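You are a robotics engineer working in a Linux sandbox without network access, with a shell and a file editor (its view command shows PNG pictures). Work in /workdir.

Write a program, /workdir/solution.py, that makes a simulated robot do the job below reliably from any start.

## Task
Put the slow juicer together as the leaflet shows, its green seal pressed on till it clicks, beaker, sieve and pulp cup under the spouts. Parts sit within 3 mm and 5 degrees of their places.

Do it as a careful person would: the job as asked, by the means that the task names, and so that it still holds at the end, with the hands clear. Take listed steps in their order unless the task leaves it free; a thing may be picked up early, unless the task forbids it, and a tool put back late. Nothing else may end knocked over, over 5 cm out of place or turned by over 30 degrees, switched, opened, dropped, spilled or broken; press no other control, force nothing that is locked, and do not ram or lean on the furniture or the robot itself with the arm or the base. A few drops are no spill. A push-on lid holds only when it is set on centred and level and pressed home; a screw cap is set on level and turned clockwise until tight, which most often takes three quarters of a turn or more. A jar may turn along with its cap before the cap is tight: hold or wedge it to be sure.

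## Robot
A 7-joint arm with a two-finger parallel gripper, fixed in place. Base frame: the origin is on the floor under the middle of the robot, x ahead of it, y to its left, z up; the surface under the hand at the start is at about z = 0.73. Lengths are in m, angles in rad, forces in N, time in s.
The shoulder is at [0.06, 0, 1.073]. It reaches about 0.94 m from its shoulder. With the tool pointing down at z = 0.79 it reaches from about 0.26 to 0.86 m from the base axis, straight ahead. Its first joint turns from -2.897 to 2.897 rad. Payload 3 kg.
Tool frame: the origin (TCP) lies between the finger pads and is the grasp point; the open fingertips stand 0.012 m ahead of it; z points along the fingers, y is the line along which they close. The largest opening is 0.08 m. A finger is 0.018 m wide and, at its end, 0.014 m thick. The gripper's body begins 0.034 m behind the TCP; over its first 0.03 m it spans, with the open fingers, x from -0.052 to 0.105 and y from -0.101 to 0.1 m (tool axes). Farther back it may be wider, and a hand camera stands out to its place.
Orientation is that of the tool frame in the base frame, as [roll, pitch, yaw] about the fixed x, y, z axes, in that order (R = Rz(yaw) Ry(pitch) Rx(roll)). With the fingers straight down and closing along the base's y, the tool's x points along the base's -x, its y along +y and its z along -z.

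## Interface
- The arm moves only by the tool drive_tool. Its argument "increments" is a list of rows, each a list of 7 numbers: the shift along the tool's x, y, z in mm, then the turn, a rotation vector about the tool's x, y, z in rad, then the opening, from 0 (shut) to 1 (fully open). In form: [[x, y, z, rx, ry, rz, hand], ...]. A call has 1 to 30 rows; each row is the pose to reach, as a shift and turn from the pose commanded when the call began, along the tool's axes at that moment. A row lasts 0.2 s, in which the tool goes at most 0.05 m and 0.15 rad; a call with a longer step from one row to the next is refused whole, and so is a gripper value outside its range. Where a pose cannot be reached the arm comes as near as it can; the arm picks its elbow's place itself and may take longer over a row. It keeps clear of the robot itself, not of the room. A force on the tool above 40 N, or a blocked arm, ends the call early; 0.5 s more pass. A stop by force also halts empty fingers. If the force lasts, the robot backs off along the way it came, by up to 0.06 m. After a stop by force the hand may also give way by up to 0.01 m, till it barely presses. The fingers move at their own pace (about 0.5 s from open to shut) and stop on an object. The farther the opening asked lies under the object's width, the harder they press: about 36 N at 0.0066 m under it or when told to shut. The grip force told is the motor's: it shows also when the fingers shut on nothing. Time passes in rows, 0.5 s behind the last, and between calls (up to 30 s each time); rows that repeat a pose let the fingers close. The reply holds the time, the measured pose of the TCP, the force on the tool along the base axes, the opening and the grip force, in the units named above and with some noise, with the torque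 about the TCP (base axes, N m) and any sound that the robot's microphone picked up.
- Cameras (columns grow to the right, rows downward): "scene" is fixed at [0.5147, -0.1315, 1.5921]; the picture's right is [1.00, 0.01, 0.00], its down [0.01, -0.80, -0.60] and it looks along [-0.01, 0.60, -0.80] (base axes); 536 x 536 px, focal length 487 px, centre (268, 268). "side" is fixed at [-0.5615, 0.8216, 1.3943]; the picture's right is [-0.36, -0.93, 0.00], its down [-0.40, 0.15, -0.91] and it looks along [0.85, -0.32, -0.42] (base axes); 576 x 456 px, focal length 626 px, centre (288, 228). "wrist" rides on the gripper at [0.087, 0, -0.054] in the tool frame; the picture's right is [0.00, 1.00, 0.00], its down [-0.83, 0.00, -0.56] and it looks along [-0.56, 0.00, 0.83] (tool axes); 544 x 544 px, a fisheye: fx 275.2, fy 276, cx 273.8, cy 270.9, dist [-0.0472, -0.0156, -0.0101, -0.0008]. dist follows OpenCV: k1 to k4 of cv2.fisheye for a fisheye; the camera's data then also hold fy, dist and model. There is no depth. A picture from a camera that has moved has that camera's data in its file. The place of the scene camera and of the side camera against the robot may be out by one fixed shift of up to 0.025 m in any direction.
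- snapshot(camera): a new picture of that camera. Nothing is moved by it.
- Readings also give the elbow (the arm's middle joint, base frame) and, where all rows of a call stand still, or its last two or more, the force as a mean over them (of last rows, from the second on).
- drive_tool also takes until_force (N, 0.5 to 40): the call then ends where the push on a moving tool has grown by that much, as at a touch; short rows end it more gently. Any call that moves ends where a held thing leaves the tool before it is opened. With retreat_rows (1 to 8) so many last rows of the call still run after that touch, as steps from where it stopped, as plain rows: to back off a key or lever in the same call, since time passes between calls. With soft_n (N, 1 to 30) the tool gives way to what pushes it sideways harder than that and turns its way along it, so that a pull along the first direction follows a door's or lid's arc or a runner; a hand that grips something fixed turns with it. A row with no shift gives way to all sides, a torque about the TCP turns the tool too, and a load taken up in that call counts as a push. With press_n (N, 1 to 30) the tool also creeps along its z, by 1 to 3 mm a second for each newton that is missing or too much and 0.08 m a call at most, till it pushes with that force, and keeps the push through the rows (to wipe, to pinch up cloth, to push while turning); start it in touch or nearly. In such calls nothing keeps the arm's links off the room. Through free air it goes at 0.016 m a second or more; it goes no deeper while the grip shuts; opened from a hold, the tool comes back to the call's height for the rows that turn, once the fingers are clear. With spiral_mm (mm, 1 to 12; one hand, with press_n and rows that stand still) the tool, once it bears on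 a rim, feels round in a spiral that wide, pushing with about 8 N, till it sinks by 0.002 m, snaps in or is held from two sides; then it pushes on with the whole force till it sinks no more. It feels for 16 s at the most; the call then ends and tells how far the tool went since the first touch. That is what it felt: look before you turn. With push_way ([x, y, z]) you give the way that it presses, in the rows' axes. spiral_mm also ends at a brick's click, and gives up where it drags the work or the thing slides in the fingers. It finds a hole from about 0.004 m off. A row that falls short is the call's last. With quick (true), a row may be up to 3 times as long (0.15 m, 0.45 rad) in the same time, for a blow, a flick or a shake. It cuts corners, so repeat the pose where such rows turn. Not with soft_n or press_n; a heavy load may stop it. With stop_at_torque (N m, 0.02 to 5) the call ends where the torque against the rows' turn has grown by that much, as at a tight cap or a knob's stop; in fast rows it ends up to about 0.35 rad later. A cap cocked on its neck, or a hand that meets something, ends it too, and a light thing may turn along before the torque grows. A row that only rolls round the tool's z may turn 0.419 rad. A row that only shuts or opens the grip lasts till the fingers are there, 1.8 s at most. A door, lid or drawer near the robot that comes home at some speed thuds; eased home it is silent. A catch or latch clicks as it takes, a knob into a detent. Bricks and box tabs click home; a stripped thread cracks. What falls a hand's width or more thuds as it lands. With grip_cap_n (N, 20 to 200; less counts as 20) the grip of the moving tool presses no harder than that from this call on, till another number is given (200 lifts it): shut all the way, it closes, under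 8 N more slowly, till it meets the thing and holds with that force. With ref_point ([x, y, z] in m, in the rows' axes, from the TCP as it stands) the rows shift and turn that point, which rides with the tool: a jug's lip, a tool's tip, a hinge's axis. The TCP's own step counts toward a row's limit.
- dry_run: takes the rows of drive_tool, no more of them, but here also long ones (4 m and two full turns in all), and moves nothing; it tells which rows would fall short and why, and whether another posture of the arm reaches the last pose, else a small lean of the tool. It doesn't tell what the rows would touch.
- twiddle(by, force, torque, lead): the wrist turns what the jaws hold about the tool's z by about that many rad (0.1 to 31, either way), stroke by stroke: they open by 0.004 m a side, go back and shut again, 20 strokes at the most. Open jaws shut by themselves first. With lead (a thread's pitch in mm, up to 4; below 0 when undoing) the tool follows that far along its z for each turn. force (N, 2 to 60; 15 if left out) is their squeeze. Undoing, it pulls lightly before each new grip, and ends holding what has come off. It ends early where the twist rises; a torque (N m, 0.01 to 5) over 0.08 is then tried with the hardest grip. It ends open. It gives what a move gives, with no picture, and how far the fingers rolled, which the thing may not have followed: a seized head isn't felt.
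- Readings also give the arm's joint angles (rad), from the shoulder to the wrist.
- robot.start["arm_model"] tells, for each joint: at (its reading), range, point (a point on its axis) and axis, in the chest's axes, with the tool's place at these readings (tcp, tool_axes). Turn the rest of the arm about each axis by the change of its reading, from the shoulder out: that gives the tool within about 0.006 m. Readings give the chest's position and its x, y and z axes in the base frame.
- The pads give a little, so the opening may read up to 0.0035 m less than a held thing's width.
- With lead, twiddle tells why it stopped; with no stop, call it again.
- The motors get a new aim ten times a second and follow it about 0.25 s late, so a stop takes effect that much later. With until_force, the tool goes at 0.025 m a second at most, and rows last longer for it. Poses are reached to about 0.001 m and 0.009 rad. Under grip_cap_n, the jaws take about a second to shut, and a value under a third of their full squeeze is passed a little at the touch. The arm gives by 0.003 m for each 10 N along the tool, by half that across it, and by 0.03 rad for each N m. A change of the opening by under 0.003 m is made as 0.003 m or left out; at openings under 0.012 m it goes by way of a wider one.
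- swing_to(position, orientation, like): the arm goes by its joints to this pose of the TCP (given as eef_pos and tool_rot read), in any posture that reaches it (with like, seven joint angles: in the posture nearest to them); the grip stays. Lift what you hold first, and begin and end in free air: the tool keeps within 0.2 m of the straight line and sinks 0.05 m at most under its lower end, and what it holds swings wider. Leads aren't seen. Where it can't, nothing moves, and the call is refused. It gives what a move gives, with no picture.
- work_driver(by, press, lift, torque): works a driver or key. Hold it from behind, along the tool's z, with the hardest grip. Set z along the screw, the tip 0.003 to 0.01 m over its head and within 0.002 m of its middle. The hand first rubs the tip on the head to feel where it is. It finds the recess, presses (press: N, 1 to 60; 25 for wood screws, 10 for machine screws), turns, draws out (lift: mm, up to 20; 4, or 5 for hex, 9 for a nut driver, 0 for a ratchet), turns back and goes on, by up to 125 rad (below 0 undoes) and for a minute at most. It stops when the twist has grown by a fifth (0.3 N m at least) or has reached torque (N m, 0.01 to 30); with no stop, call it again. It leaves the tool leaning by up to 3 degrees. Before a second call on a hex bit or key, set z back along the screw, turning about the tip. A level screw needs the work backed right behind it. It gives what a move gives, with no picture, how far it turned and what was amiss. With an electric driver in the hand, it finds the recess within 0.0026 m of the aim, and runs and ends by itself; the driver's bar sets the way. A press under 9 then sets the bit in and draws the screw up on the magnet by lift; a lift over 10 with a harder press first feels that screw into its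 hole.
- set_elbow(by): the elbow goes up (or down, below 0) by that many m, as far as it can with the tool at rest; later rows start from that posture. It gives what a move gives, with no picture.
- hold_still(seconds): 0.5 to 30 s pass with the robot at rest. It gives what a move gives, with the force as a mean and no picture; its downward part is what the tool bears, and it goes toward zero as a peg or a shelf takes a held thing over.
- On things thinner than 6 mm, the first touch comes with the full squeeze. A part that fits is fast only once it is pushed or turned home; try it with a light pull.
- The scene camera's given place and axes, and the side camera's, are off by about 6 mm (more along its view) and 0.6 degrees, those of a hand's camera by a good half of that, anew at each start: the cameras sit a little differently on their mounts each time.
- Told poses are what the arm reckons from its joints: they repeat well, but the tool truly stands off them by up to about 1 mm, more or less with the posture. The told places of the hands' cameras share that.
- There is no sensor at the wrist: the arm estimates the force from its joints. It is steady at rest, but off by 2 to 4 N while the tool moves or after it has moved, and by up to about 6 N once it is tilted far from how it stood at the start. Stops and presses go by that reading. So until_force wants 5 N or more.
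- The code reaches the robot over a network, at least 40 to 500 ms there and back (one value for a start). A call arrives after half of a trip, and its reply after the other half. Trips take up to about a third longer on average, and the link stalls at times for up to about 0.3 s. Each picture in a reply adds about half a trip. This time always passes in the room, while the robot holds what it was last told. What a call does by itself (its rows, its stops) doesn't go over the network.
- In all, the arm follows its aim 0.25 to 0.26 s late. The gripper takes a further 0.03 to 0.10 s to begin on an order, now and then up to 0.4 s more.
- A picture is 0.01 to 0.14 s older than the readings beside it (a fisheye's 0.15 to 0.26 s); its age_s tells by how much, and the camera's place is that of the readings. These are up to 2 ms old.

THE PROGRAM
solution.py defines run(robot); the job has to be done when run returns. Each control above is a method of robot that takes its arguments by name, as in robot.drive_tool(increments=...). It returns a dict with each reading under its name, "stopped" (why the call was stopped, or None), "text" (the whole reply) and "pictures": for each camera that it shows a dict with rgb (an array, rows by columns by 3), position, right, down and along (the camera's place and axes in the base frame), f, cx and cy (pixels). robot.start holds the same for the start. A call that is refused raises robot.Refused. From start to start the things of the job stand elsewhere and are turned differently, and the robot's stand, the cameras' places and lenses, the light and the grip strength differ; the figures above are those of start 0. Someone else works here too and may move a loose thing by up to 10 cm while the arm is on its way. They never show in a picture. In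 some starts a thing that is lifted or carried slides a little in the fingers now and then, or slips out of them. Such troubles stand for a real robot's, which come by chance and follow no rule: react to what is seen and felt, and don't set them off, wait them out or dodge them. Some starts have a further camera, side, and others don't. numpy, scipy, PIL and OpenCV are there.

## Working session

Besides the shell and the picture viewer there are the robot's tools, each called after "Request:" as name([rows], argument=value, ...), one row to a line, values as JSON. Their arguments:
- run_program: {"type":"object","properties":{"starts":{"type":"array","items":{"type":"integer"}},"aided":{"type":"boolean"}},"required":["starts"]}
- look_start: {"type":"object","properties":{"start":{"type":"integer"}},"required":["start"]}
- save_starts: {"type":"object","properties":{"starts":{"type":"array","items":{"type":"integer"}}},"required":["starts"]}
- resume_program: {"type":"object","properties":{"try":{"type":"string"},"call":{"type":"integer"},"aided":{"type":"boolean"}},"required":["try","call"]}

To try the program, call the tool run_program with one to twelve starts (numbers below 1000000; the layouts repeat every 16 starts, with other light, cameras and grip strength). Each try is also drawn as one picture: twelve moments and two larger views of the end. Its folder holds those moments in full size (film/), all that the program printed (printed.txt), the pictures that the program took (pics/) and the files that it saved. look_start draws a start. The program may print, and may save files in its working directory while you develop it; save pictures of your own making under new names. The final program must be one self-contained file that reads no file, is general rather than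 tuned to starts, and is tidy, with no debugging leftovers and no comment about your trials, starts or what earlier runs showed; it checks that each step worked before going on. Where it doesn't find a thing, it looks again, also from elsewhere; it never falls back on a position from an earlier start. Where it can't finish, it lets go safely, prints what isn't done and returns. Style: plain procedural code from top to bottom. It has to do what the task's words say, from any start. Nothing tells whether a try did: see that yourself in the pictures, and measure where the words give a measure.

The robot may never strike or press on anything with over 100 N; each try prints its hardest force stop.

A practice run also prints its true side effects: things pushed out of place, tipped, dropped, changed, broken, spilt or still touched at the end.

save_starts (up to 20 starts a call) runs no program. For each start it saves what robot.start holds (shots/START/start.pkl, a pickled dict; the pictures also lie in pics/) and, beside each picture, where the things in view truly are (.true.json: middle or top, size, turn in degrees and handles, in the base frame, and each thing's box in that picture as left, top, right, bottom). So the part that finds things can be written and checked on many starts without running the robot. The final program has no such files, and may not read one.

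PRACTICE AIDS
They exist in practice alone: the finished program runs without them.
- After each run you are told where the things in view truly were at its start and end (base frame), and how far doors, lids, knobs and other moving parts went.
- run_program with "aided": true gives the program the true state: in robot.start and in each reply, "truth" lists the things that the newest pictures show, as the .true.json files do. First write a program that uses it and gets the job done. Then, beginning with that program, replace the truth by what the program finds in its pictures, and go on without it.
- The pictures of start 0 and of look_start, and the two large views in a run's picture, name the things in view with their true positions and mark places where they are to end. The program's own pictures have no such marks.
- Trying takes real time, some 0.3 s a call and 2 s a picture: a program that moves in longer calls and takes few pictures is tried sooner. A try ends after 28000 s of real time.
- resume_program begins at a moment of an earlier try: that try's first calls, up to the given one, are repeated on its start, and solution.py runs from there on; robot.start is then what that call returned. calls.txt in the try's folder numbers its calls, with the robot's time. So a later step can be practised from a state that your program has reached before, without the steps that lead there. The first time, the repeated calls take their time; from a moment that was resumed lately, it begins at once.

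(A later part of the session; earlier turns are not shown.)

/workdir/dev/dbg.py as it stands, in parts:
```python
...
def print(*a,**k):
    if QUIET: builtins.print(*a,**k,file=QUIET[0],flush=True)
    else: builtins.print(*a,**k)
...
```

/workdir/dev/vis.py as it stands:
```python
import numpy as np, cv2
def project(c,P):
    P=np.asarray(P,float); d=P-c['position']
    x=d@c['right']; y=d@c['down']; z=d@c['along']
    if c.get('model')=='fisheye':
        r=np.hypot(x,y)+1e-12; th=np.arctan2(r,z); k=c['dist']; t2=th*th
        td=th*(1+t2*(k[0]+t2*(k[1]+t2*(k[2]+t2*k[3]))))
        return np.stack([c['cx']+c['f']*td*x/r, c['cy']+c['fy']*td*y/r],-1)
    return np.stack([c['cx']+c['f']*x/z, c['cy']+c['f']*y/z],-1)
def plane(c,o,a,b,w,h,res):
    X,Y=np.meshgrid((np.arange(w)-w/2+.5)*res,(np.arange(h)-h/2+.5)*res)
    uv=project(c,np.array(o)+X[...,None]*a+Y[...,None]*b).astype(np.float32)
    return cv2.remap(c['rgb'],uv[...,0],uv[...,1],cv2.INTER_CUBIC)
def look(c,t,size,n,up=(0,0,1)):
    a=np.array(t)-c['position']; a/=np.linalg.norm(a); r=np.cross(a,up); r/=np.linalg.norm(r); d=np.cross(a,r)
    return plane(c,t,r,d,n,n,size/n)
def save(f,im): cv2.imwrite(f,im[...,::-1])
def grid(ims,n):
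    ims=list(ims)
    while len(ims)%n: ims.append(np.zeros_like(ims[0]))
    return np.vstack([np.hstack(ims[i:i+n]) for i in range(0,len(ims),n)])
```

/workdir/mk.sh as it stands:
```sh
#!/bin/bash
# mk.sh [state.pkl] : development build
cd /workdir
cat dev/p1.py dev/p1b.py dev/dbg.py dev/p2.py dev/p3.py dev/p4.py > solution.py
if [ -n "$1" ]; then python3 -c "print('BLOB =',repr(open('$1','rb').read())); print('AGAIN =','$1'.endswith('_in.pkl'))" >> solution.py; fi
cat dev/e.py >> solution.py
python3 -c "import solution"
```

Request:
run_program(starts=[200,201,202,203,204,205,206,207,208,209,210,211])

```text
start 200: the program ran to its end; ended at 967 s after 492 calls; force stops 0; side effects: none; picture: runs/069_start200/film.png
truly, at the start (base frame, m): juicer motor middle [0.534, 0.392, 0.812], turned -45.0 degrees; juicer bowl middle [0.253, 0.521, 0.774], turned -45.0 degrees; wiper frame middle [0.313, 0.641, 0.762], turned -45.0 degrees; juicer strainer middle [0.429, 0.576, 0.765], turned -45.0 degrees; auger middle [0.687, 0.056, 0.771], turned -45.0 degrees; chute lid middle [0.606, 0.159, 0.781], turned -45.0 degrees; fruit pusher middle [0.849, 0.212, 0.773], turned -45.0 degrees; spout stopper middle [0.322, 0.333, 0.741], turned 51.0 degrees; juice beaker middle [0.674, 0.26, 0.775], turned -45.0 degrees; pulp cup middle [0.752, 0.117, 0.775], turned 24.0 degrees; froth sieve middle [0.778, 0.293, 0.747], turned -45.0 degrees; green seal middle [0.39, 0.727, 0.738], turned -9.0 degrees; left draining tray middle [0.33, 0.568, 0.736], turned -45.0 degrees
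truly, at the end (base frame, m): juicer motor middle [0.534, 0.392, 0.812], turned -45.0 degrees; juicer bowl middle [0.547, 0.404, 0.892], turned -44.0 degrees; wiper frame middle [0.545, 0.402, 0.89], turned -39.0 degrees; juicer strainer middle [0.544, 0.401, 0.893], turned -39.0 degrees; auger middle [0.543, 0.401, 0.9], turned -9.0 degrees; chute lid middle [0.548, 0.406, 0.968], turned -44.0 degrees; fruit pusher middle [0.534, 0.39, 0.989], turned -16.0 degrees; spout stopper middle [0.465, 0.415, 0.891], turned 6.0 degrees; juice beaker middle [0.444, 0.419, 0.779], turned -80.0 degrees; pulp cup middle [0.561, 0.302, 0.779], turned 73.0 degrees; froth sieve middle [0.445, 0.419, 0.817], turned -40.0 degrees; green seal middle [0.544, 0.402, 0.867], turned 156.0 degrees
truly, parts that move: coffee mill drawer slides from 0 (shut) to 70 (open) mm: -0 at the start, -0 to -0 on the way, -0 at the end
The juicer is put together.

start 201: the program ran to its end; ended at 1039 s after 527 calls; force stops 1, the hardest at 41 N; side effects: none; picture: runs/069_start201/film.png
truly, at the start (base frame, m): juicer motor middle [0.569, 0.286, 0.812], turned -45.0 degrees; juicer bowl middle [0.288, 0.415, 0.774], turned -45.0 degrees; wiper frame middle [0.349, 0.535, 0.762], turned -45.0 degrees; juicer strainer middle [0.464, 0.47, 0.765], turned -45.0 degrees; auger middle [0.718, -0.07, 0.771], turned 5.0 degrees; chute lid middle [0.641, 0.053, 0.781], turned -45.0 degrees; fruit pusher middle [0.884, 0.106, 0.773], turned -45.0 degrees; spout stopper middle [0.324, 0.3, 0.745], turned -76.0 degrees; juice beaker middle [0.709, 0.153, 0.775], turned -45.0 degrees; pulp cup middle [0.78, 0.069, 0.775], turned -45.0 degrees; froth sieve middle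 [0.813, 0.187, 0.747], turned -45.0 degrees; green seal middle [0.435, 0.612, 0.738], turned -152.0 degrees; left draining tray middle [0.366, 0.462, 0.736], turned -45.0 degrees
truly, at the end (base frame, m): juicer motor middle [0.569, 0.286, 0.812], turned -45.0 degrees; juicer bowl middle [0.581, 0.299, 0.892], turned -46.0 degrees; wiper frame middle [0.578, 0.297, 0.89], turned -51.0 degrees; juicer strainer middle [0.579, 0.296, 0.893], turned -51.0 degrees; auger middle [0.579, 0.296, 0.9], turned -10.0 degrees; chute lid middle [0.582, 0.3, 0.968], turned -45.0 degrees; fruit pusher middle [0.567, 0.285, 0.989], turned -30.0 degrees; spout stopper middle [0.499, 0.312, 0.89], turned -110.0 degrees; juice beaker middle [0.481, 0.314, 0.779], turned -130.0 degrees; pulp cup middle [0.597, 0.197, 0.779], turned -10.0 degrees; froth sieve middle [0.48, 0.313, 0.817], turned -44.0 degrees
truly, parts that move: pepper mill crank turns from 0 (shut) to 360 (open) degrees: 0 at the start, 0 to 0 on the way, 0 at the end; coffee mill drawer slides from 0 (shut) to 70 (open) mm: -0 at the start, -0 to -0 on the way, -0 at the end
The juicer is put together.

start 202: the program ran to its end; ended at 1029 s after 537 calls; force stops 0; side effects: none; picture: runs/069_start202/film.png
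truly, at the start (base frame, m): juicer motor middle [0.498, 0.357, 0.812], turned -45.0 degrees; juicer bowl middle [0.217, 0.486, 0.774], turned -45.0 degrees; wiper frame middle [0.278, 0.606, 0.762], turned -45.0 degrees; juicer strainer middle [0.393, 0.54, 0.765], turned -45.0 degrees; auger middle [0.654, 0.002, 0.771], turned -26.0 degrees; chute lid middle [0.57, 0.123, 0.781], turned -45.0 degrees; fruit pusher middle [0.813, 0.177, 0.773], turned -45.0 degrees; spout stopper middle [0.343, 0.442, 0.745], turned -45.0 degrees; juice beaker middle [0.639, 0.224, 0.775], turned -45.0 degrees; pulp cup middle [0.709, 0.139, 0.775], turned -45.0 degrees; froth sieve middle [0.742, 0.257, 0.747], turned -45.0 degrees; green seal middle [0.313, 0.696, 0.738], turned 62.0 degrees
truly, at the end (base frame, m): juicer motor middle [0.498, 0.357, 0.812], turned -45.0 degrees; juicer bowl middle [0.511, 0.369, 0.892], turned -45.0 degrees; wiper frame middle [0.509, 0.366, 0.89], turned -60.0 degrees; juicer strainer middle [0.508, 0.367, 0.893], turned -50.0 degrees; auger middle [0.508, 0.367, 0.9], turned -31.0 degrees; chute lid middle [0.512, 0.371, 0.968], turned -45.0 degrees; fruit pusher middle [0.498, 0.356, 0.989], turned -50.0 degrees; spout stopper middle [0.429, 0.381, 0.891], turned -75.0 degrees; juice beaker middle [0.409, 0.383, 0.779], turned -92.0 degrees; pulp cup middle [0.526, 0.268, 0.779], turned -10.0 degrees; froth sieve middle [0.408, 0.383, 0.817], turned -11.0 degrees; green seal middle [0.508, 0.367, 0.867], turned -10.0 degrees
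truly, parts that move: coffee mill drawer slides from 0 (shut) to 70 (open) mm: -0 at the start, -0 to -0 on the way, -0 at the end
seal: it is no longer where it was.
The juicer is put together.

start 203: the program ran to its end; ended at 1178 s after 534 calls; force stops 0; side effects: none; picture: runs/069_start203/film.png
truly, at the start (base frame, m): juicer motor middle [0.534, 0.463, 0.812], turned -45.0 degrees; juicer bowl middle [0.253, 0.592, 0.774], turned -45.0 degrees; wiper frame middle [0.313, 0.712, 0.762], turned -45.0 degrees; juicer strainer middle [0.429, 0.646, 0.765], turned -45.0 degrees; auger middle [0.687, 0.127, 0.771], turned -45.0 degrees; chute lid middle [0.606, 0.229, 0.781], turned -45.0 degrees; fruit pusher middle [0.825, 0.228, 0.773], turned -132.0 degrees; spout stopper middle [0.378, 0.548, 0.745], turned -45.0 degrees; juice beaker middle [0.674, 0.33, 0.775], turned -45.0 degrees; pulp cup middle [0.745, 0.245, 0.775], turned -45.0 degrees; froth sieve middle [0.778, 0.363, 0.747], turned -45.0 degrees; green seal middle [0.55, 0.727, 0.734], turned -11.0 degrees; left draining tray middle [0.33, 0.639, 0.736], turned -45.0 degrees
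truly, at the end (base frame, m): juicer motor middle [0.506, 0.424, 0.812], turned -48.0 degrees; juicer bowl middle [0.52, 0.436, 0.892], turned -47.0 degrees; wiper frame middle [0.516, 0.434, 0.89], turned -41.0 degrees; juicer strainer middle [0.516, 0.433, 0.893], turned -45.0 degrees; auger middle [0.516, 0.433, 0.9], turned -10.0 degrees; chute lid middle [0.52, 0.438, 0.968], turned -48.0 degrees; fruit pusher middle [0.504, 0.424, 0.989], turned -130.0 degrees; spout stopper middle [0.438, 0.45, 0.891], turned -72.0 degrees; juice beaker middle [0.417, 0.455, 0.779], turned -83.0 degrees; pulp cup middle [0.529, 0.334, 0.779], turned -3.0 degrees; froth sieve middle [0.418, 0.456, 0.817], turned -32.0 degrees; green seal middle [0.517, 0.433, 0.867], turned -52.0 degrees
truly, parts that move: coffee mill drawer slides from 0 (shut) to 70 (open) mm: -0 at the start, -0 to -0 on the way, -0 at the end
The juicer is put together.

start 204: the program ran to its end; ended at 1041 s after 480 calls; force stops 0; side effects: none; picture: runs/069_start204/film.png
truly, at the start (base frame, m): juicer motor middle [0.534, 0.321, 0.812], turned -45.0 degrees; juicer bowl middle [0.253, 0.45, 0.774], turned -45.0 degrees; wiper frame middle [0.313, 0.571, 0.762], turned -45.0 degrees; juicer strainer middle [0.429, 0.505, 0.765], turned -45.0 degrees; auger middle [0.687, -0.015, 0.771], turned -45.0 degrees; chute lid middle [0.606, 0.088, 0.781], turned -45.0 degrees; fruit pusher middle [0.849, 0.115, 0.773], turned 31.0 degrees; spout stopper middle [0.378, 0.407, 0.745], turned -45.0 degrees; juice beaker middle [0.674, 0.189, 0.775], turned -45.0 degrees; pulp cup middle [0.745, 0.104, 0.775], turned -45.0 degrees; froth sieve middle [0.778, 0.222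, 0.747], turned -45.0 degrees; green seal middle [0.59, 0.612, 0.734], turned -143.0 degrees; right draining tray middle [0.709, 0.118, 0.736], turned -45.0 degrees
truly, at the end (base frame, m): juicer motor middle [0.534, 0.321, 0.812], turned -45.0 degrees; juicer bowl middle [0.547, 0.333, 0.892], turned -44.0 degrees; wiper frame middle [0.544, 0.33, 0.89], turned -39.0 degrees; juicer strainer middle [0.544, 0.331, 0.893], turned -40.0 degrees; auger middle [0.543, 0.331, 0.9], turned 2.0 degrees; chute lid middle [0.548, 0.334, 0.968], turned -44.0 degrees; fruit pusher middle [0.534, 0.318, 0.989], turned 35.0 degrees; spout stopper middle [0.464, 0.343, 0.891], turned -79.0 degrees; juice beaker middle [0.445, 0.35, 0.779], turned -80.0 degrees; pulp cup middle [0.56, 0.232, 0.779], turned -61.0 degrees; froth sieve middle [0.446, 0.35, 0.817], turned -110.0 degrees; green seal middle [0.544, 0.33, 0.867], turned -149.0 degrees
truly, parts that move: coffee mill drawer slides from 0 (shut) to 70 (open) mm: -0 at the start, -0 to -0 on the way, -0 at the end
cup: it is no longer where it was.
The juicer is put together.

start 205: the program ran to its end; ended at 1075 s after 513 calls; force stops 0; side effects: none; picture: runs/069_start205/film.png
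truly, at the start (base frame, m): juicer motor middle [0.427, 0.357, 0.812], turned -45.0 degrees; juicer bowl middle [0.147, 0.486, 0.774], turned -45.0 degrees; wiper frame middle [0.207, 0.606, 0.762], turned -45.0 degrees; juicer strainer middle [0.322, 0.54, 0.765], turned -45.0 degrees; auger middle [0.581, 0.021, 0.771], turned -45.0 degrees; chute lid middle [0.5, 0.123, 0.781], turned -45.0 degrees; fruit pusher middle [0.713, 0.153, 0.773], turned -172.0 degrees; spout stopper middle [0.181, 0.346, 0.745], turned 173.0 degrees; juice beaker middle [0.568, 0.224, 0.775], turned -45.0 degrees; pulp cup middle [0.646, 0.093, 0.775], turned -147.0 degrees; froth sieve middle [0.67, 0.27, 0.747], turned 41.0 degrees; green seal middle [0.346, 0.717, 0.734], turned 33.0 degrees; right draining tray middle [0.603, 0.153, 0.736], turned -45.0 degrees
truly, at the end (base frame, m): juicer motor middle [0.428, 0.357, 0.812], turned -45.0 degrees; juicer bowl middle [0.439, 0.369, 0.892], turned -45.0 degrees; wiper frame middle [0.436, 0.367, 0.89], turned -40.0 degrees; juicer strainer middle [0.437, 0.367, 0.893], turned -40.0 degrees; auger middle [0.436, 0.366, 0.9], turned -60.0 degrees; chute lid middle [0.44, 0.37, 0.968], turned -45.0 degrees; fruit pusher middle [0.424, 0.356, 0.989], turned -167.0 degrees; spout stopper middle [0.357, 0.382, 0.891], turned 138.0 degrees; juice beaker middle [0.338, 0.385, 0.779], turned -80.0 degrees; pulp cup middle [0.455, 0.267, 0.779], turned -103.0 degrees; froth sieve middle [0.339, 0.385, 0.817], turned -4.0 degrees
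truly, parts that move: coffee mill crank turns from 0 (shut) to 360 (open) degrees: -0 at the start, -0 to -0 on the way, -0 at the end; coffee mill drawer slides from 0 (shut) to 70 (open) mm: -0 at the start, -0 to -0 on the way, -0 at the end
auger: it slipped from the fingers.
auger: it slipped from the fingers.
The juicer is put together.

start 206: the program ran to its end; ended at 1013 s after 477 calls; force stops 0; side effects: none; picture: runs/069_start206/film.png
truly, at the start (base frame, m): juicer motor middle [0.427, 0.286, 0.812], turned -45.0 degrees; juicer bowl middle [0.147, 0.415, 0.774], turned -45.0 degrees; wiper frame middle [0.207, 0.535, 0.762], turned -45.0 degrees; juicer strainer middle [0.322, 0.47, 0.765], turned -45.0 degrees; auger middle [0.581, -0.05, 0.771], turned -45.0 degrees; chute lid middle [0.5, 0.053, 0.781], turned -45.0 degrees; fruit pusher middle [0.757, 0.11, 0.773], turned -25.0 degrees; spout stopper middle [0.187, 0.302, 0.745], turned -26.0 degrees; juice beaker middle [0.568, 0.153, 0.775], turned -45.0 degrees; pulp cup middle [0.65, 0.021, 0.775], turned 61.0 degrees; froth sieve middle [0.672, 0.187, 0.747], turned -45.0 degrees; green seal middle [0.432, 0.636, 0.734], turned -147.0 degrees; right draining tray middle [0.603, 0.083, 0.736], turned -45.0 degrees
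truly, at the end (base frame, m): juicer motor middle [0.428, 0.286, 0.812], turned -45.0 degrees; juicer bowl middle [0.44, 0.298, 0.892], turned -45.0 degrees; wiper frame middle [0.437, 0.296, 0.89], turned -51.0 degrees; juicer strainer middle [0.437, 0.296, 0.893], turned -51.0 degrees; auger middle [0.437, 0.296, 0.9], turned -85.0 degrees; chute lid middle [0.441, 0.299, 0.968], turned -46.0 degrees; fruit pusher middle [0.425, 0.284, 0.989], turned -30.0 degrees; spout stopper middle [0.358, 0.31, 0.89], turned -60.0 degrees; juice beaker middle [0.338, 0.312, 0.779], turned -89.0 degrees; pulp cup middle [0.455, 0.196, 0.779], turned 97.0 degrees; froth sieve middle [0.339, 0.312, 0.817], turned -148.0 degrees; green seal middle [0.437, 0.296, 0.867], turned -161.0 degrees
truly, parts that move: coffee mill drawer slides from 0 (shut) to 70 (open) mm: -0 at the start, -0 to -0 on the way, -0 at the end; coffee mill crank turns from 0 (shut) to 360 (open) degrees: -0 at the start, -0 to -0 on the way, -0 at the end
sieve: it slipped from the fingers.
sieve: it is no longer where it was.
The juicer is put together.

start 207: the program ran to its end; ended at 919 s after 477 calls; force stops 0; side effects: none; picture: runs/069_start207/film.png
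truly, at the start (base frame, m): juicer motor middle [0.498, 0.215, 0.812], turned -45.0 degrees; juicer bowl middle [0.217, 0.344, 0.774], turned -45.0 degrees; wiper frame middle [0.278, 0.465, 0.762], turned -45.0 degrees; juicer strainer middle [0.393, 0.399, 0.765], turned -45.0 degrees; auger middle [0.651, -0.121, 0.771], turned -45.0 degrees; chute lid middle [0.57, -0.018, 0.781], turned -45.0 degrees; fruit pusher middle [0.822, 0.035, 0.773], turned -125.0 degrees; spout stopper middle [0.343, 0.301, 0.745], turned -45.0 degrees; juice beaker middle [0.639, 0.083, 0.775], turned -45.0 degrees; pulp cup middle [0.715, -0.05, 0.775], turned 130.0 degrees; froth sieve middle [0.742, 0.116, 0.747], turned -45.0 degrees; green seal middle [0.439, 0.538, 0.734], turned -41.0 degrees; left draining tray middle [0.295, 0.391, 0.736], turned -45.0 degrees
truly, at the end (base frame, m): juicer motor middle [0.498, 0.215, 0.812], turned -45.0 degrees; juicer bowl middle [0.511, 0.227, 0.892], turned -44.0 degrees; wiper frame middle [0.508, 0.225, 0.89], turned -50.0 degrees; juicer strainer middle [0.508, 0.225, 0.893], turned -50.0 degrees; auger middle [0.508, 0.224, 0.9], turned -80.0 degrees; chute lid middle [0.511, 0.229, 0.968], turned -44.0 degrees; fruit pusher middle [0.497, 0.213, 0.989], turned -130.0 degrees; spout stopper middle [0.428, 0.237, 0.891], turned -78.0 degrees; juice beaker middle [0.409, 0.242, 0.779], turned -90.0 degrees; pulp cup middle [0.525, 0.125, 0.779], turned 165.0 degrees; froth sieve middle [0.41, 0.243, 0.817], turned -40.0 degrees; green seal middle [0.508, 0.224, 0.867], turned -42.0 degrees
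truly, parts that move: coffee mill drawer slides from 0 (shut) to 70 (open) mm: -0 at the start, -0 to -0 on the way, -0 at the end; coffee mill crank turns from 0 (shut) to 360 (open) degrees: -0 at the start, -0 to -0 on the way, -0 at the end
The juicer is put together.

start 208: the program ran to its end; ended at 1174 s after 619 calls; force stops 0; side effects: none; picture: runs/069_start208/film.png
truly, at the start (base frame, m): juicer motor middle [0.463, 0.392, 0.812], turned -45.0 degrees; juicer bowl middle [0.182, 0.521, 0.774], turned -45.0 degrees; wiper frame middle [0.243, 0.641, 0.762], turned -45.0 degrees; juicer strainer middle [0.358, 0.576, 0.765], turned -45.0 degrees; auger middle [0.617, 0.08, 0.771], turned -28.0 degrees; chute lid middle [0.535, 0.159, 0.781], turned -45.0 degrees; fruit pusher middle [0.778, 0.212, 0.773], turned -45.0 degrees; spout stopper middle [0.17, 0.372, 0.739], turned -41.0 degrees; juice beaker middle [0.603, 0.26, 0.775], turned -45.0 degrees; pulp cup middle [0.674, 0.175, 0.775], turned -45.0 degrees; froth sieve middle [0.738, 0.286, 0.747], turned -118.0 degrees; green seal middle [0.559, 0.64, 0.734], turned -107.0 degrees; right draining tray middle [0.639, 0.189, 0.736], turned -45.0 degrees
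truly, at the end (base frame, m): juicer motor middle [0.463, 0.392, 0.812], turned -45.0 degrees; juicer bowl middle [0.476, 0.404, 0.892], turned -45.0 degrees; wiper frame middle [0.473, 0.402, 0.89], turned -50.0 degrees; juicer strainer middle [0.473, 0.402, 0.893], turned -50.0 degrees; auger middle [0.473, 0.401, 0.9], turned 0.0 degrees; chute lid middle [0.476, 0.404, 0.968], turned -44.0 degrees; fruit pusher middle [0.462, 0.389, 0.989], turned -48.0 degrees; spout stopper middle [0.394, 0.415, 0.89], turned 12.0 degrees; juice beaker middle [0.373, 0.419, 0.779], turned -80.0 degrees; pulp cup middle [0.491, 0.302, 0.779], turned -10.0 degrees; froth sieve middle [0.374, 0.419, 0.817], turned -23.0 degrees; green seal middle [0.473, 0.401, 0.867], turned -75.0 degrees
truly, parts that move: coffee mill drawer slides from 0 (shut) to 70 (open) mm: -0 at the start, -0 to -0 on the way, -0 at the end; coffee mill crank turns from 0 (shut) to 360 (open) degrees: -0 at the start, -0 to -0 on the way, -0 at the end
stopper: it is not between the fingers.
The juicer is put together.

start 209: the program ran to its end; ended at 994 s after 514 calls; force stops 0; side effects: none; picture: runs/069_start209/film.png
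truly, at the start (base frame, m): juicer motor middle [0.534, 0.392, 0.812], turned -45.0 degrees; juicer bowl middle [0.253, 0.521, 0.774], turned -45.0 degrees; wiper frame middle [0.313, 0.641, 0.762], turned -45.0 degrees; juicer strainer middle [0.429, 0.576, 0.765], turned -45.0 degrees; auger middle [0.687, 0.056, 0.771], turned -45.0 degrees; chute lid middle [0.606, 0.159, 0.781], turned -45.0 degrees; fruit pusher middle [0.849, 0.212, 0.773], turned -45.0 degrees; spout stopper middle [0.378, 0.477, 0.745], turned -45.0 degrees; juice beaker middle [0.674, 0.26, 0.775], turned -45.0 degrees; pulp cup middle [0.745, 0.175, 0.775], turned -45.0 degrees; froth sieve middle [0.793, 0.3, 0.747], turned 145.0 degrees; green seal middle [0.366, 0.731, 0.738], turned -78.0 degrees; right draining tray middle [0.709, 0.189, 0.736], turned -45.0 degrees
truly, at the end (base frame, m): juicer motor middle [0.534, 0.392, 0.812], turned -45.0 degrees; juicer bowl middle [0.546, 0.405, 0.892], turned -46.0 degrees; wiper frame middle [0.543, 0.403, 0.89], turned -42.0 degrees; juicer strainer middle [0.543, 0.402, 0.893], turned -41.0 degrees; auger middle [0.543, 0.402, 0.9], turned -10.0 degrees; chute lid middle [0.547, 0.406, 0.968], turned -45.0 degrees; fruit pusher middle [0.532, 0.391, 0.989], turned -20.0 degrees; spout stopper middle [0.464, 0.418, 0.891], turned -80.0 degrees; juice beaker middle [0.444, 0.42, 0.779], turned -80.0 degrees; pulp cup middle [0.56, 0.301, 0.779], turned 0.0 degrees; froth sieve middle [0.444, 0.419, 0.817], turned -170.0 degrees; green seal middle [0.543, 0.402, 0.867], turned -79.0 degrees
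truly, parts that move: coffee mill drawer slides from 0 (shut) to 70 (open) mm: -0 at the start, -0 to -0 on the way, -0 at the end
bowl: it slipped from the fingers.
seal: the hand met something.
The juicer is put together.

start 210: the program ran to its end; ended at 1101 s after 476 calls; force stops 0; side effects: none; picture: runs/069_start210/film.png
truly, at the start (base frame, m): juicer motor middle [0.392, 0.392, 0.812], turned -45.0 degrees; juicer bowl middle [0.111, 0.521, 0.774], turned -45.0 degrees; wiper frame middle [0.172, 0.641, 0.762], turned -45.0 degrees; juicer strainer middle [0.287, 0.576, 0.765], turned -45.0 degrees; auger middle [0.542, 0.048, 0.771], turned -46.0 degrees; chute lid middle [0.464, 0.153, 0.781], turned -47.0 degrees; fruit pusher middle [0.708, 0.2, 0.773], turned -46.0 degrees; spout stopper middle [0.157, 0.343, 0.741], turned -155.0 degrees; juice beaker middle [0.535, 0.252, 0.775], turned -46.0 degrees; pulp cup middle [0.631, 0.122, 0.775], turned 169.0 degrees; froth sieve middle [0.64, 0.283, 0.747], turned -46.0 degrees; green seal middle [0.342, 0.755, 0.734], turned 103.0 degrees; right draining tray middle [0.569, 0.18, 0.736], turned -46.0 degrees
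truly, at the end (base frame, m): juicer motor middle [0.392, 0.392, 0.812], turned -45.0 degrees; juicer bowl middle [0.405, 0.405, 0.892], turned -45.0 degrees; wiper frame middle [0.402, 0.403, 0.89], turned -51.0 degrees; juicer strainer middle [0.402, 0.402, 0.893], turned -50.0 degrees; auger middle [0.402, 0.402, 0.9], turned -83.0 degrees; chute lid middle [0.406, 0.407, 0.968], turned -46.0 degrees; fruit pusher middle [0.39, 0.393, 0.989], turned -54.0 degrees; spout stopper middle [0.323, 0.416, 0.89], turned 148.0 degrees; juice beaker middle [0.303, 0.419, 0.779], turned -91.0 degrees; pulp cup middle [0.42, 0.303, 0.779], turned -156.0 degrees; froth sieve middle [0.303, 0.419, 0.817], turned -112.0 degrees; green seal middle [0.402, 0.402, 0.867], turned 103.0 degrees
truly, parts that move: coffee mill drawer slides from 0 (shut) to 70 (open) mm: -0 at the start, -0 to -0 on the way, -0 at the end; coffee mill crank turns from 0 (shut) to 360 (open) degrees: -0 at the start, -0 to -0 on the way, -0 at the end
The juicer is put together.

start 211: the program ran to its end; ended at 390 s after 197 calls; force stops 0; side effects: none; picture: runs/069_start211/film.png
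truly, at the start (base frame, m): juicer motor middle [0.534, 0.392, 0.812], turned -45.0 degrees; juicer bowl middle [0.253, 0.521, 0.774], turned -45.0 degrees; wiper frame middle [0.313, 0.641, 0.762], turned -45.0 degrees; juicer strainer middle [0.429, 0.576, 0.765], turned -45.0 degrees; auger middle [0.716, 0.073, 0.771], turned 7.0 degrees; chute lid middle [0.606, 0.159, 0.781], turned -45.0 degrees; fruit pusher middle [0.849, 0.212, 0.773], turned -45.0 degrees; spout stopper middle [0.378, 0.477, 0.745], turned -45.0 degrees; juice beaker middle [0.674, 0.26, 0.775], turned -45.0 degrees; pulp cup middle [0.771, 0.178, 0.775], turned 133.0 degrees; froth sieve middle [0.796, 0.303, 0.747], turned -170.0 degrees; green seal middle [0.531, 0.685, 0.734], turned 176.0 degrees; left draining tray middle [0.33, 0.568, 0.736], turned -45.0 degrees
truly, at the end (base frame, m): juicer motor middle [0.512, 0.358, 0.812], turned -45.0 degrees; juicer bowl middle [0.251, 0.52, 0.774], turned -37.0 degrees; wiper frame middle [0.313, 0.641, 0.762], turned -45.0 degrees; juicer strainer middle [0.428, 0.576, 0.765], turned -45.0 degrees; auger middle [0.716, 0.073, 0.771], turned 7.0 degrees; chute lid middle [0.606, 0.159, 0.781], turned -45.0 degrees; fruit pusher middle [0.849, 0.212, 0.773], turned -45.0 degrees; spout stopper middle [0.378, 0.477, 0.745], turned -45.0 degrees; juice beaker middle [0.422, 0.384, 0.779], turned -90.0 degrees; pulp cup middle [0.54, 0.268, 0.779], turned 168.0 degrees; froth sieve middle [0.423, 0.385, 0.817], turned -120.0 degrees; green seal middle [0.531, 0.685, 0.734], turned 176.0 degrees; left draining tray middle [0.33, 0.568, 0.736], turned -45.0 degrees
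bowl: it does not sit right in the fingers.
Stopped: the hand met something. Not done: bowl, stopper, seal, frame, strainer, auger, lid, pusher.
```

View /workdir/runs/069_start211/film.png

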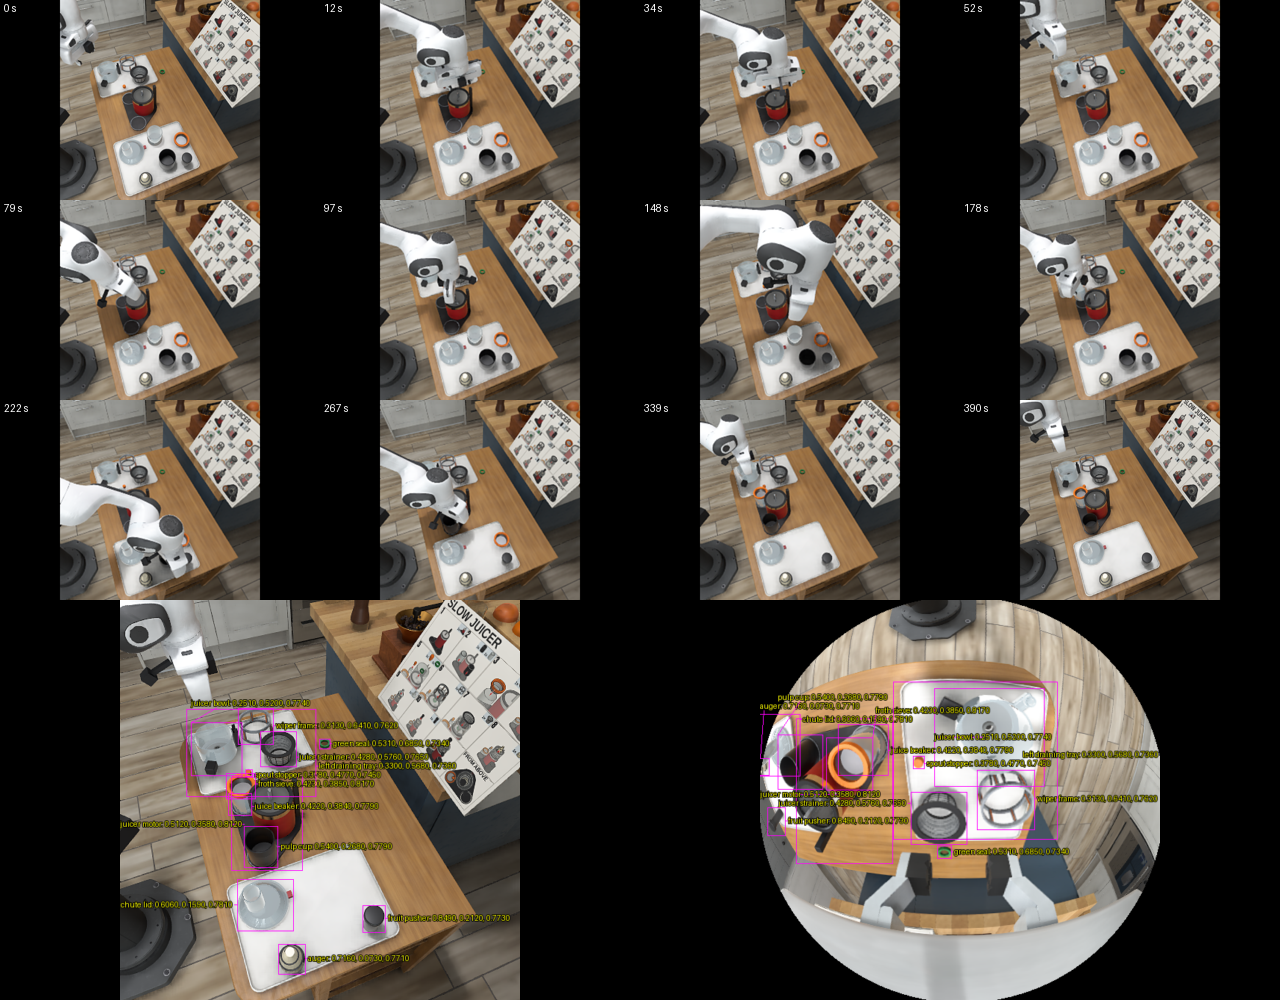

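```bash
cd /workdir; cp solution.py dev/final_v1.py; tail -32 runs/069_start211/calls.txt | cut -c1-260; ls runs/069_start211/pics | tail; cat dev/tk.py | head -60
```

```text
166 319.9 s drive_tool
167 323.6 s drive_tool
168 325.1 s drive_tool
169 326.7 s drive_tool
170 327.8 s drive_tool
171 328.0 s snapshot
172 330.4 s drive_tool
173 331.6 s drive_tool
174 332.7 s drive_tool
175 332.9 s snapshot
176 338.6 s drive_tool
177 340.9 s drive_tool
178 342.0 s drive_tool
179 342.1 s snapshot
180 345.8 s drive_tool
181 347.9 s drive_tool
182 349.7 s drive_tool
183 352.2 s drive_tool
184 355.5 s drive_tool
185 358.1 s drive_tool
186 359.2 s drive_tool
187 359.4 s snapshot
188 363.1 s drive_tool
189 365.6 s drive_tool
190 371.3 s drive_tool
191 375.2 s drive_tool
192 376.5 s drive_tool
193 377.6 s drive_tool
194 379.4 s drive_tool
195 382.9 s drive_tool
196 386.4 s drive_tool
197 389.9 s drive_tool
195_wrist.json
195_wrist.png
204_wrist.json
204_wrist.png
208_wrist.json
208_wrist.png
213_wrist.json
213_wrist.png
222_wrist.json
222_wrist.png
import sys,pickle; sys.path.insert(0,'/workdir/dev')
exec(''.join(open(f'/workdir/dev/{f}.py').read() for f in ('p1','p1b','dbg','p2','p3','p4')))
import vis
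np.set_printoptions(precision=2,suppress=True,linewidth=200)
U=np.array([1,-1,0])/2**.5; V=np.array([1,1,0])/2**.5
def load(run): return pickle.load(open(f'/workdir/runs/{run}/pics.pkl','rb'))
def mv(c): return make_view(c,c['tool'],c.get('width',0.08))
def crop(v,t,size,n,draw=(),up=None):
    eye=camera(v)[0]; a=unit(t-eye); r=unit(np.cross(a,up if up is not None else Z if abs(a[2])<.995 else V)); d=np.cross(a,r)
    g=(np.arange(n)-n/2+.5)*size/n; P=t+g[None,:,None]*r+g[:,None,None]*d
    im=sample(np.ascontiguousarray(v['rgb']),project(v,P)).copy()
    for it in draw:
        p=outline(it[0],it[1],v)[0] if isinstance(it,tuple) else it
        q=eye+(p-eye)*(((t-eye)@a)/((p-eye)@a))[:,None]-t
        for x,y in zip(q@r,q@d): cv2.circle(im,(int(round((x/size*n+n/2-.5)*16)),int(round((y/size*n+n/2-.5)*16))),14,(255,0,255),-1,cv2.LINE_AA,4)
    return im
def label(im,s): cv2.putText(im,s,(4,14),0,.45,(0,0,0),3); cv2.putText(im,s,(4,14),0,.45,(255,255,0),1); return im
def sheet(ims,n): vis.save('/tmp/a.png',vis.grid(ims,n))
import os
def pics(lo,tags,hi=999):
    for r in sorted(os.listdir('/workdir/runs')):
        if not os.path.exists(f'/workdir/runs/{r}/pics.pkl') or not lo<=int(r[:3])<=hi: continue
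        for c in load(r):
            if any(c['name'].startswith(t) for t in tags):
                TRUTH.clear()
                for t in c['truth'] or []: TRUTH[t['name']]=t
                SEEN[:]=list(TRUTH)
                STATE.update(mount=c['mount'],held=c['held'],tool=c['tool'],width=c['width'],grip=c['grip'],parts=dict(c['parts'])); DBG.clear()
                yield r[:3]+'_'+r.split('start')[1],c
import json
def shot(s,cam='wrist'):
    d=pickle.load(open(f'/workdir/shots/{s}/start.pkl','rb')); TRUTH.clear()
    for cm in ('wrist','side','scene'):
        for t in json.load(open(f'/workdir/shots/{s}/pics/000_{cm}.true.json'))['things']: TRUTH[t['name']]=t
    STATE['mount']=np.zeros(6); tool=np.array(d['eef_pos']),Rotation.from_euler('xyz',d['tool_rot']).as_matrix()
    return make_view(d['pictures'][cam],tool if cam=='wrist' else None,.08)
SHOTS=list(range(16))+list(range(100,160))
```

```bash
cd /workdir; python3 - <<'P'
import cv2,numpy as np,glob
fs=sorted(glob.glob('runs/069_start211/pics/*_wrist.png'))[-4:]
print(fs)
ims=[cv2.imread(f) for f in fs]
cv2.imwrite('/tmp/a.png',np.vstack([np.hstack(ims[:2]),np.hstack(ims[2:])]))
P
cat runs/069_start211/pics/222_wrist.json; ls runs/069_start211 runs/069_start211/film; cat dev/dbg.py; cat dev/e_main.py
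```

```text
['runs/069_start211/pics/204_wrist.png', 'runs/069_start211/pics/208_wrist.png', 'runs/069_start211/pics/213_wrist.png', 'runs/069_start211/pics/222_wrist.png']
{"position": [0.5004, 0.2656, 1.0293], "right": [-0.7136, 0.7005, 0.0029], "down": [0.5795, 0.588, 0.5643], "along": [0.3936, 0.4044, -0.8255], "f": 275.2, "cx": 273.8, "cy": 270.9, "fy": 276.0, "dist": [-0.0472, -0.0156, -0.0101, -0.0008], "model": "fisheye", "age_s": 0.248}runs/069_start211:
calls.txt
film
film.png
pics
printed.txt
solution.py

runs/069_start211/film:
00_0s.png
01_12s.png
02_34s.png
03_52s.png
04_79s.png
05_97s.png
06_148s.png
07_178s.png
08_222s.png
09_267s.png
10_339s.png
11_390s.png


import pickle, os
np.set_printoptions(precision=4, suppress=True, linewidth=200)
NAMES={'motor':'juicer motor','beaker':'juice beaker','cup':'pulp cup','sieve':'froth sieve','bowl':'juicer bowl','stopper':'spout stopper','seal':'green seal','frame':'wiper frame','strainer':'juicer strainer','auger':'auger','lid':'chute lid','pusher':'fruit pusher'}
OFFS={'motor':14.2,'bowl':-4.1,'lid':-5.5}
LOG=[]; DBG=[]; PICS=[]; SEEN=[]; TRUTH={}; TAG=['']
def keep(reply):
    c=dict(reply['pictures']['wrist']); c.update(tool=STATE['tool'],width=STATE['width'],name=TAG[0],truth=reply.get('truth'),mount=STATE['mount'].copy(),parts=dict(STATE['parts']),held=STATE['held'],grip=STATE.get('grip'))
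    PICS.append(c); note_truth(reply)
def note_truth(reply):
    SEEN[:]=[t['name'] for t in reply.get('truth') or []]
    for t in reply.get('truth') or []: TRUTH[t['name']]=t
def true_pose(n):
    t=TRUTH[NAMES[n]]; R=turn(np.radians(t['yaw'])*Z)
    return np.array([*t['centre'][:2],t['foot_top_z'][0]])+R@Y*OFFS.get(n,0)*MM,R
def show(*names):
    for n in names:
        t=TRUTH.get(NAMES[n]) if NAMES[n] in SEEN else None; print('      truth',n,t and (t['centre'],t['yaw'],t['tilt'],t['foot_top_z']))
def st(label=''):
    r=STATE['reply']; print('  ',label,'t',r['time'],'p',r['eef_pos'],'F',r['contact_force'],'w',r['grip_width'],r['grip_force'])
def pp(pose): return f"{pose[0]*1000} tilt {np.degrees(tipping(Z,pose[1][:,2])[:2]).round(1)} yaw {np.degrees(bearing(pose[1][:,0])):.1f}"
def dump(): pickle.dump(PICS,open('pics.pkl','wb'))
def mark(label):
    print('MARK',label,STATE['reply']['time'])
    pickle.dump(({k:v for k,v in STATE.items() if k not in('robot','reply')},TRUTH),open(f'state_{label}.pkl','wb'))
def restore(robot,blob):
    s,t=pickle.loads(blob); STATE.update(s); TRUTH.update(t); STATE['robot']=robot
def err(n):
    if NAMES[n] not in TRUTH or n not in STATE['parts']: return ''
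    t=true_pose(n); p=STATE['parts'][n]
    return f"err {((p[0]-t[0])*1000).round(1)}"+(f" {np.degrees(turn_between(t[1],p[1])[2]):.1f}d" if 'boxes' in SHAPES[n] else '')+('' if is_upright(p) else ' LYING')

def in_hand(n):
    if NAMES[n] not in SEEN: return ''
    tool=STATE['tool']; return f"true {((true_pose(n)[0]-tool[0])@tool[1]*1000).round(1)} tilt {TRUTH[NAMES[n]]['tilt']}"
def foot_at(label,side):
    t=STATE['tool']; f=(t[0]+t[1]@STATE['grip'][0]-STATE['parts']['bowl'][0])*1000
    print(f"      {label} t {STATE['reply']['time']} side {np.degrees(bearing(side)):.0f} e {-f@side:.1f} lat {f@np.cross(Z,side):.1f} z {f[2]:.1f} F {STATE['reply']['contact_force']}")

import builtins, traceback
QUIET=[]
def print(*a,**k):
    if QUIET: builtins.print(*a,**k,file=QUIET[0],flush=True)
    else: builtins.print(*a,**k)
STATE.update(mount=np.zeros(6), parts={}, vacated=[], rims=np.zeros((0,4)), tried=[], fitted=["motor"], held=None, clicks=0, upset=False, final=True)


whole_run=run
def run(robot):
    QUIET.append(open('log.txt','w'))
    try:
        if 'BLOB' in globals():
            restore(robot,BLOB); read(robot.start)
            for name in ORDER:
                if name not in STATE['fitted']: install(name)
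                elif name==STATE['fitted'][-1] and name in METHODS and AGAIN: persist(METHODS[name][2], name)
            stand_down()
        else: whole_run(robot)
        builtins.print('END',STATE['fitted'][-1])
    except Exception as e:
        print(traceback.format_exc()); builtins.print('FAILED',STATE['fitted'][-1],repr(e))
    finally:
        dump()
```

View /tmp/a.png

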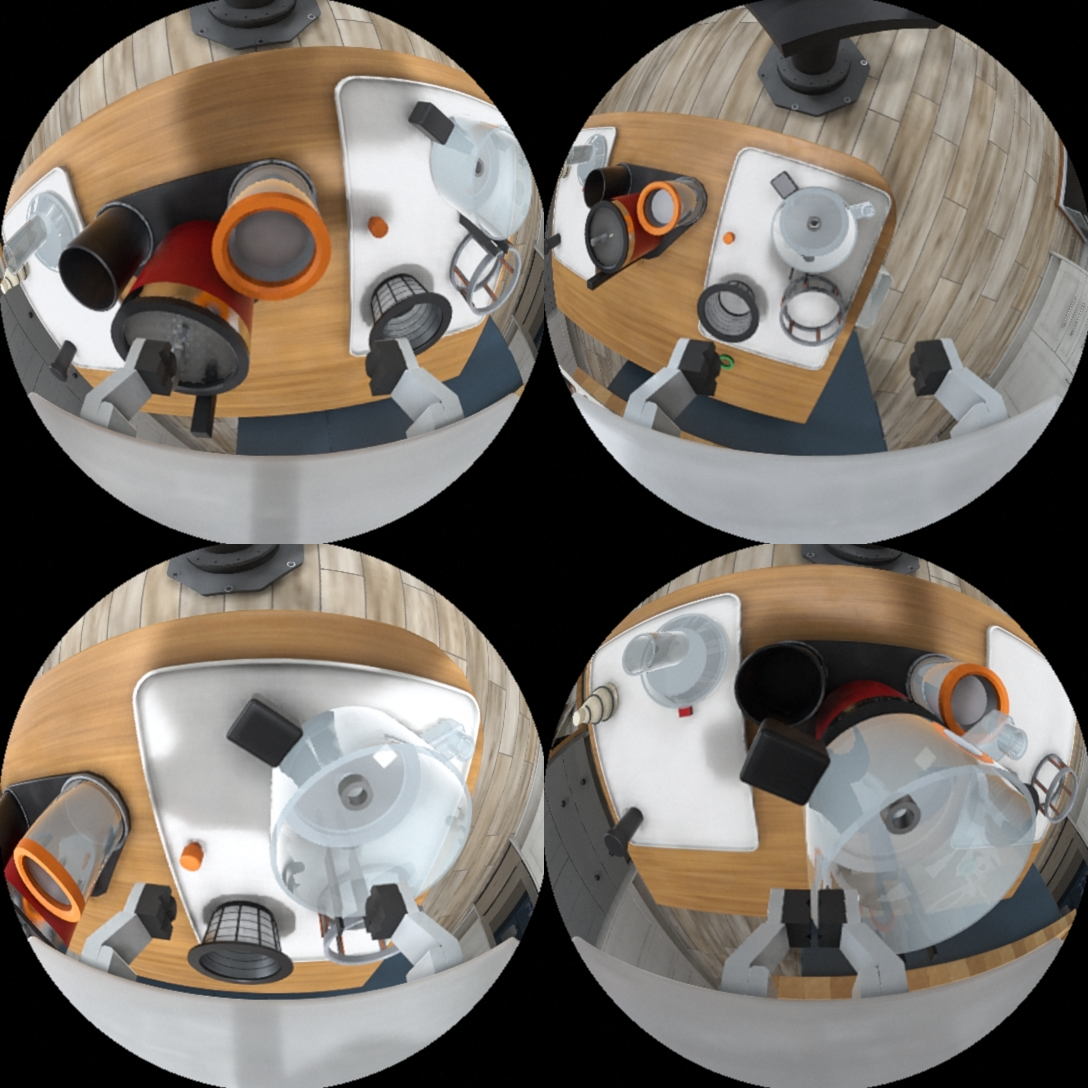

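```bash
cd /workdir; ./mk.sh; cat lg.sh sm.sh callat.sh
```

```text
#!/bin/bash
# lg.sh run from-pattern [n] : compact log
grep -v "^      truth\|^MARK\|^  File\|^    [a-z^~]" runs/$1/log.txt | sed -n "/$2/,\$p" | head -${3:-60} | sed 's/  */ /g; s/\[ /[/g; s/ \]/]/g; s/, /,/g' | cut -c1-${4:-190}
#!/bin/bash
# sm.sh run-prefix : incidents
cd /workdir; for r in runs/$1*; do echo "== $r"; grep -E "^[a-z]+: |  stop |SHORT|MET|NOT |Stopped|make room|thud|Error" $r/log.txt | grep -v "^torque" | sed 's/stopped in row//; s/; the commanded pose is now the measured one//; s/  */ /g' | cut -c1-130 | uniq -c | sed 's/^ *1 //; s/^ *//'; done
#!/bin/bash
# callat.sh run label : call number of a mark
t=$(grep "^MARK $2 " /workdir/runs/$1/log.txt | tail -1 | cut -d' ' -f3); grep -E "[ =]$t( |s|$|:)" /workdir/runs/$1/calls.txt | cut -c1-120
```

Request:
run_program(starts=[211], aided=true)

```text
start 211: the program ran to its end; ended at 1145 s after 581 calls; force stops 0; side effects: none; picture: runs/070_start211/film.png
truly, at the start (base frame, m): juicer motor middle [0.534, 0.392, 0.812], turned -45.0 degrees; juicer bowl middle [0.253, 0.521, 0.774], turned -45.0 degrees; wiper frame middle [0.313, 0.641, 0.762], turned -45.0 degrees; juicer strainer middle [0.429, 0.576, 0.765], turned -45.0 degrees; auger middle [0.716, 0.073, 0.771], turned 7.0 degrees; chute lid middle [0.606, 0.159, 0.781], turned -45.0 degrees; fruit pusher middle [0.849, 0.212, 0.773], turned -45.0 degrees; spout stopper middle [0.378, 0.477, 0.745], turned -45.0 degrees; juice beaker middle [0.674, 0.26, 0.775], turned -45.0 degrees; pulp cup middle [0.771, 0.178, 0.775], turned 133.0 degrees; froth sieve middle [0.796, 0.303, 0.747], turned -170.0 degrees; green seal middle [0.531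, 0.685, 0.734], turned 176.0 degrees; left draining tray middle [0.33, 0.568, 0.736], turned -45.0 degrees
truly, at the end (base frame, m): juicer motor middle [0.534, 0.392, 0.812], turned -45.0 degrees; juicer bowl middle [0.546, 0.403, 0.892], turned -44.0 degrees; wiper frame middle [0.543, 0.401, 0.89], turned -49.0 degrees; juicer strainer middle [0.543, 0.4, 0.893], turned -49.0 degrees; auger middle [0.543, 0.401, 0.9], turned 0.0 degrees; chute lid middle [0.547, 0.405, 0.968], turned -44.0 degrees; fruit pusher middle [0.532, 0.39, 0.989], turned -18.0 degrees; spout stopper middle [0.464, 0.414, 0.89], turned -78.0 degrees; juice beaker middle [0.444, 0.419, 0.779], turned -90.0 degrees; pulp cup middle [0.561, 0.302, 0.779], turned 164.0 degrees; froth sieve middle [0.445, 0.419, 0.817], turned -135.0 degrees; green seal middle [0.543, 0.401, 0.867], turned -3.0 degrees
truly, parts that move: coffee mill drawer slides from 0 (shut) to 70 (open) mm: -0 at the start, -0 to -0 on the way, -0 at the end
END pusher
```

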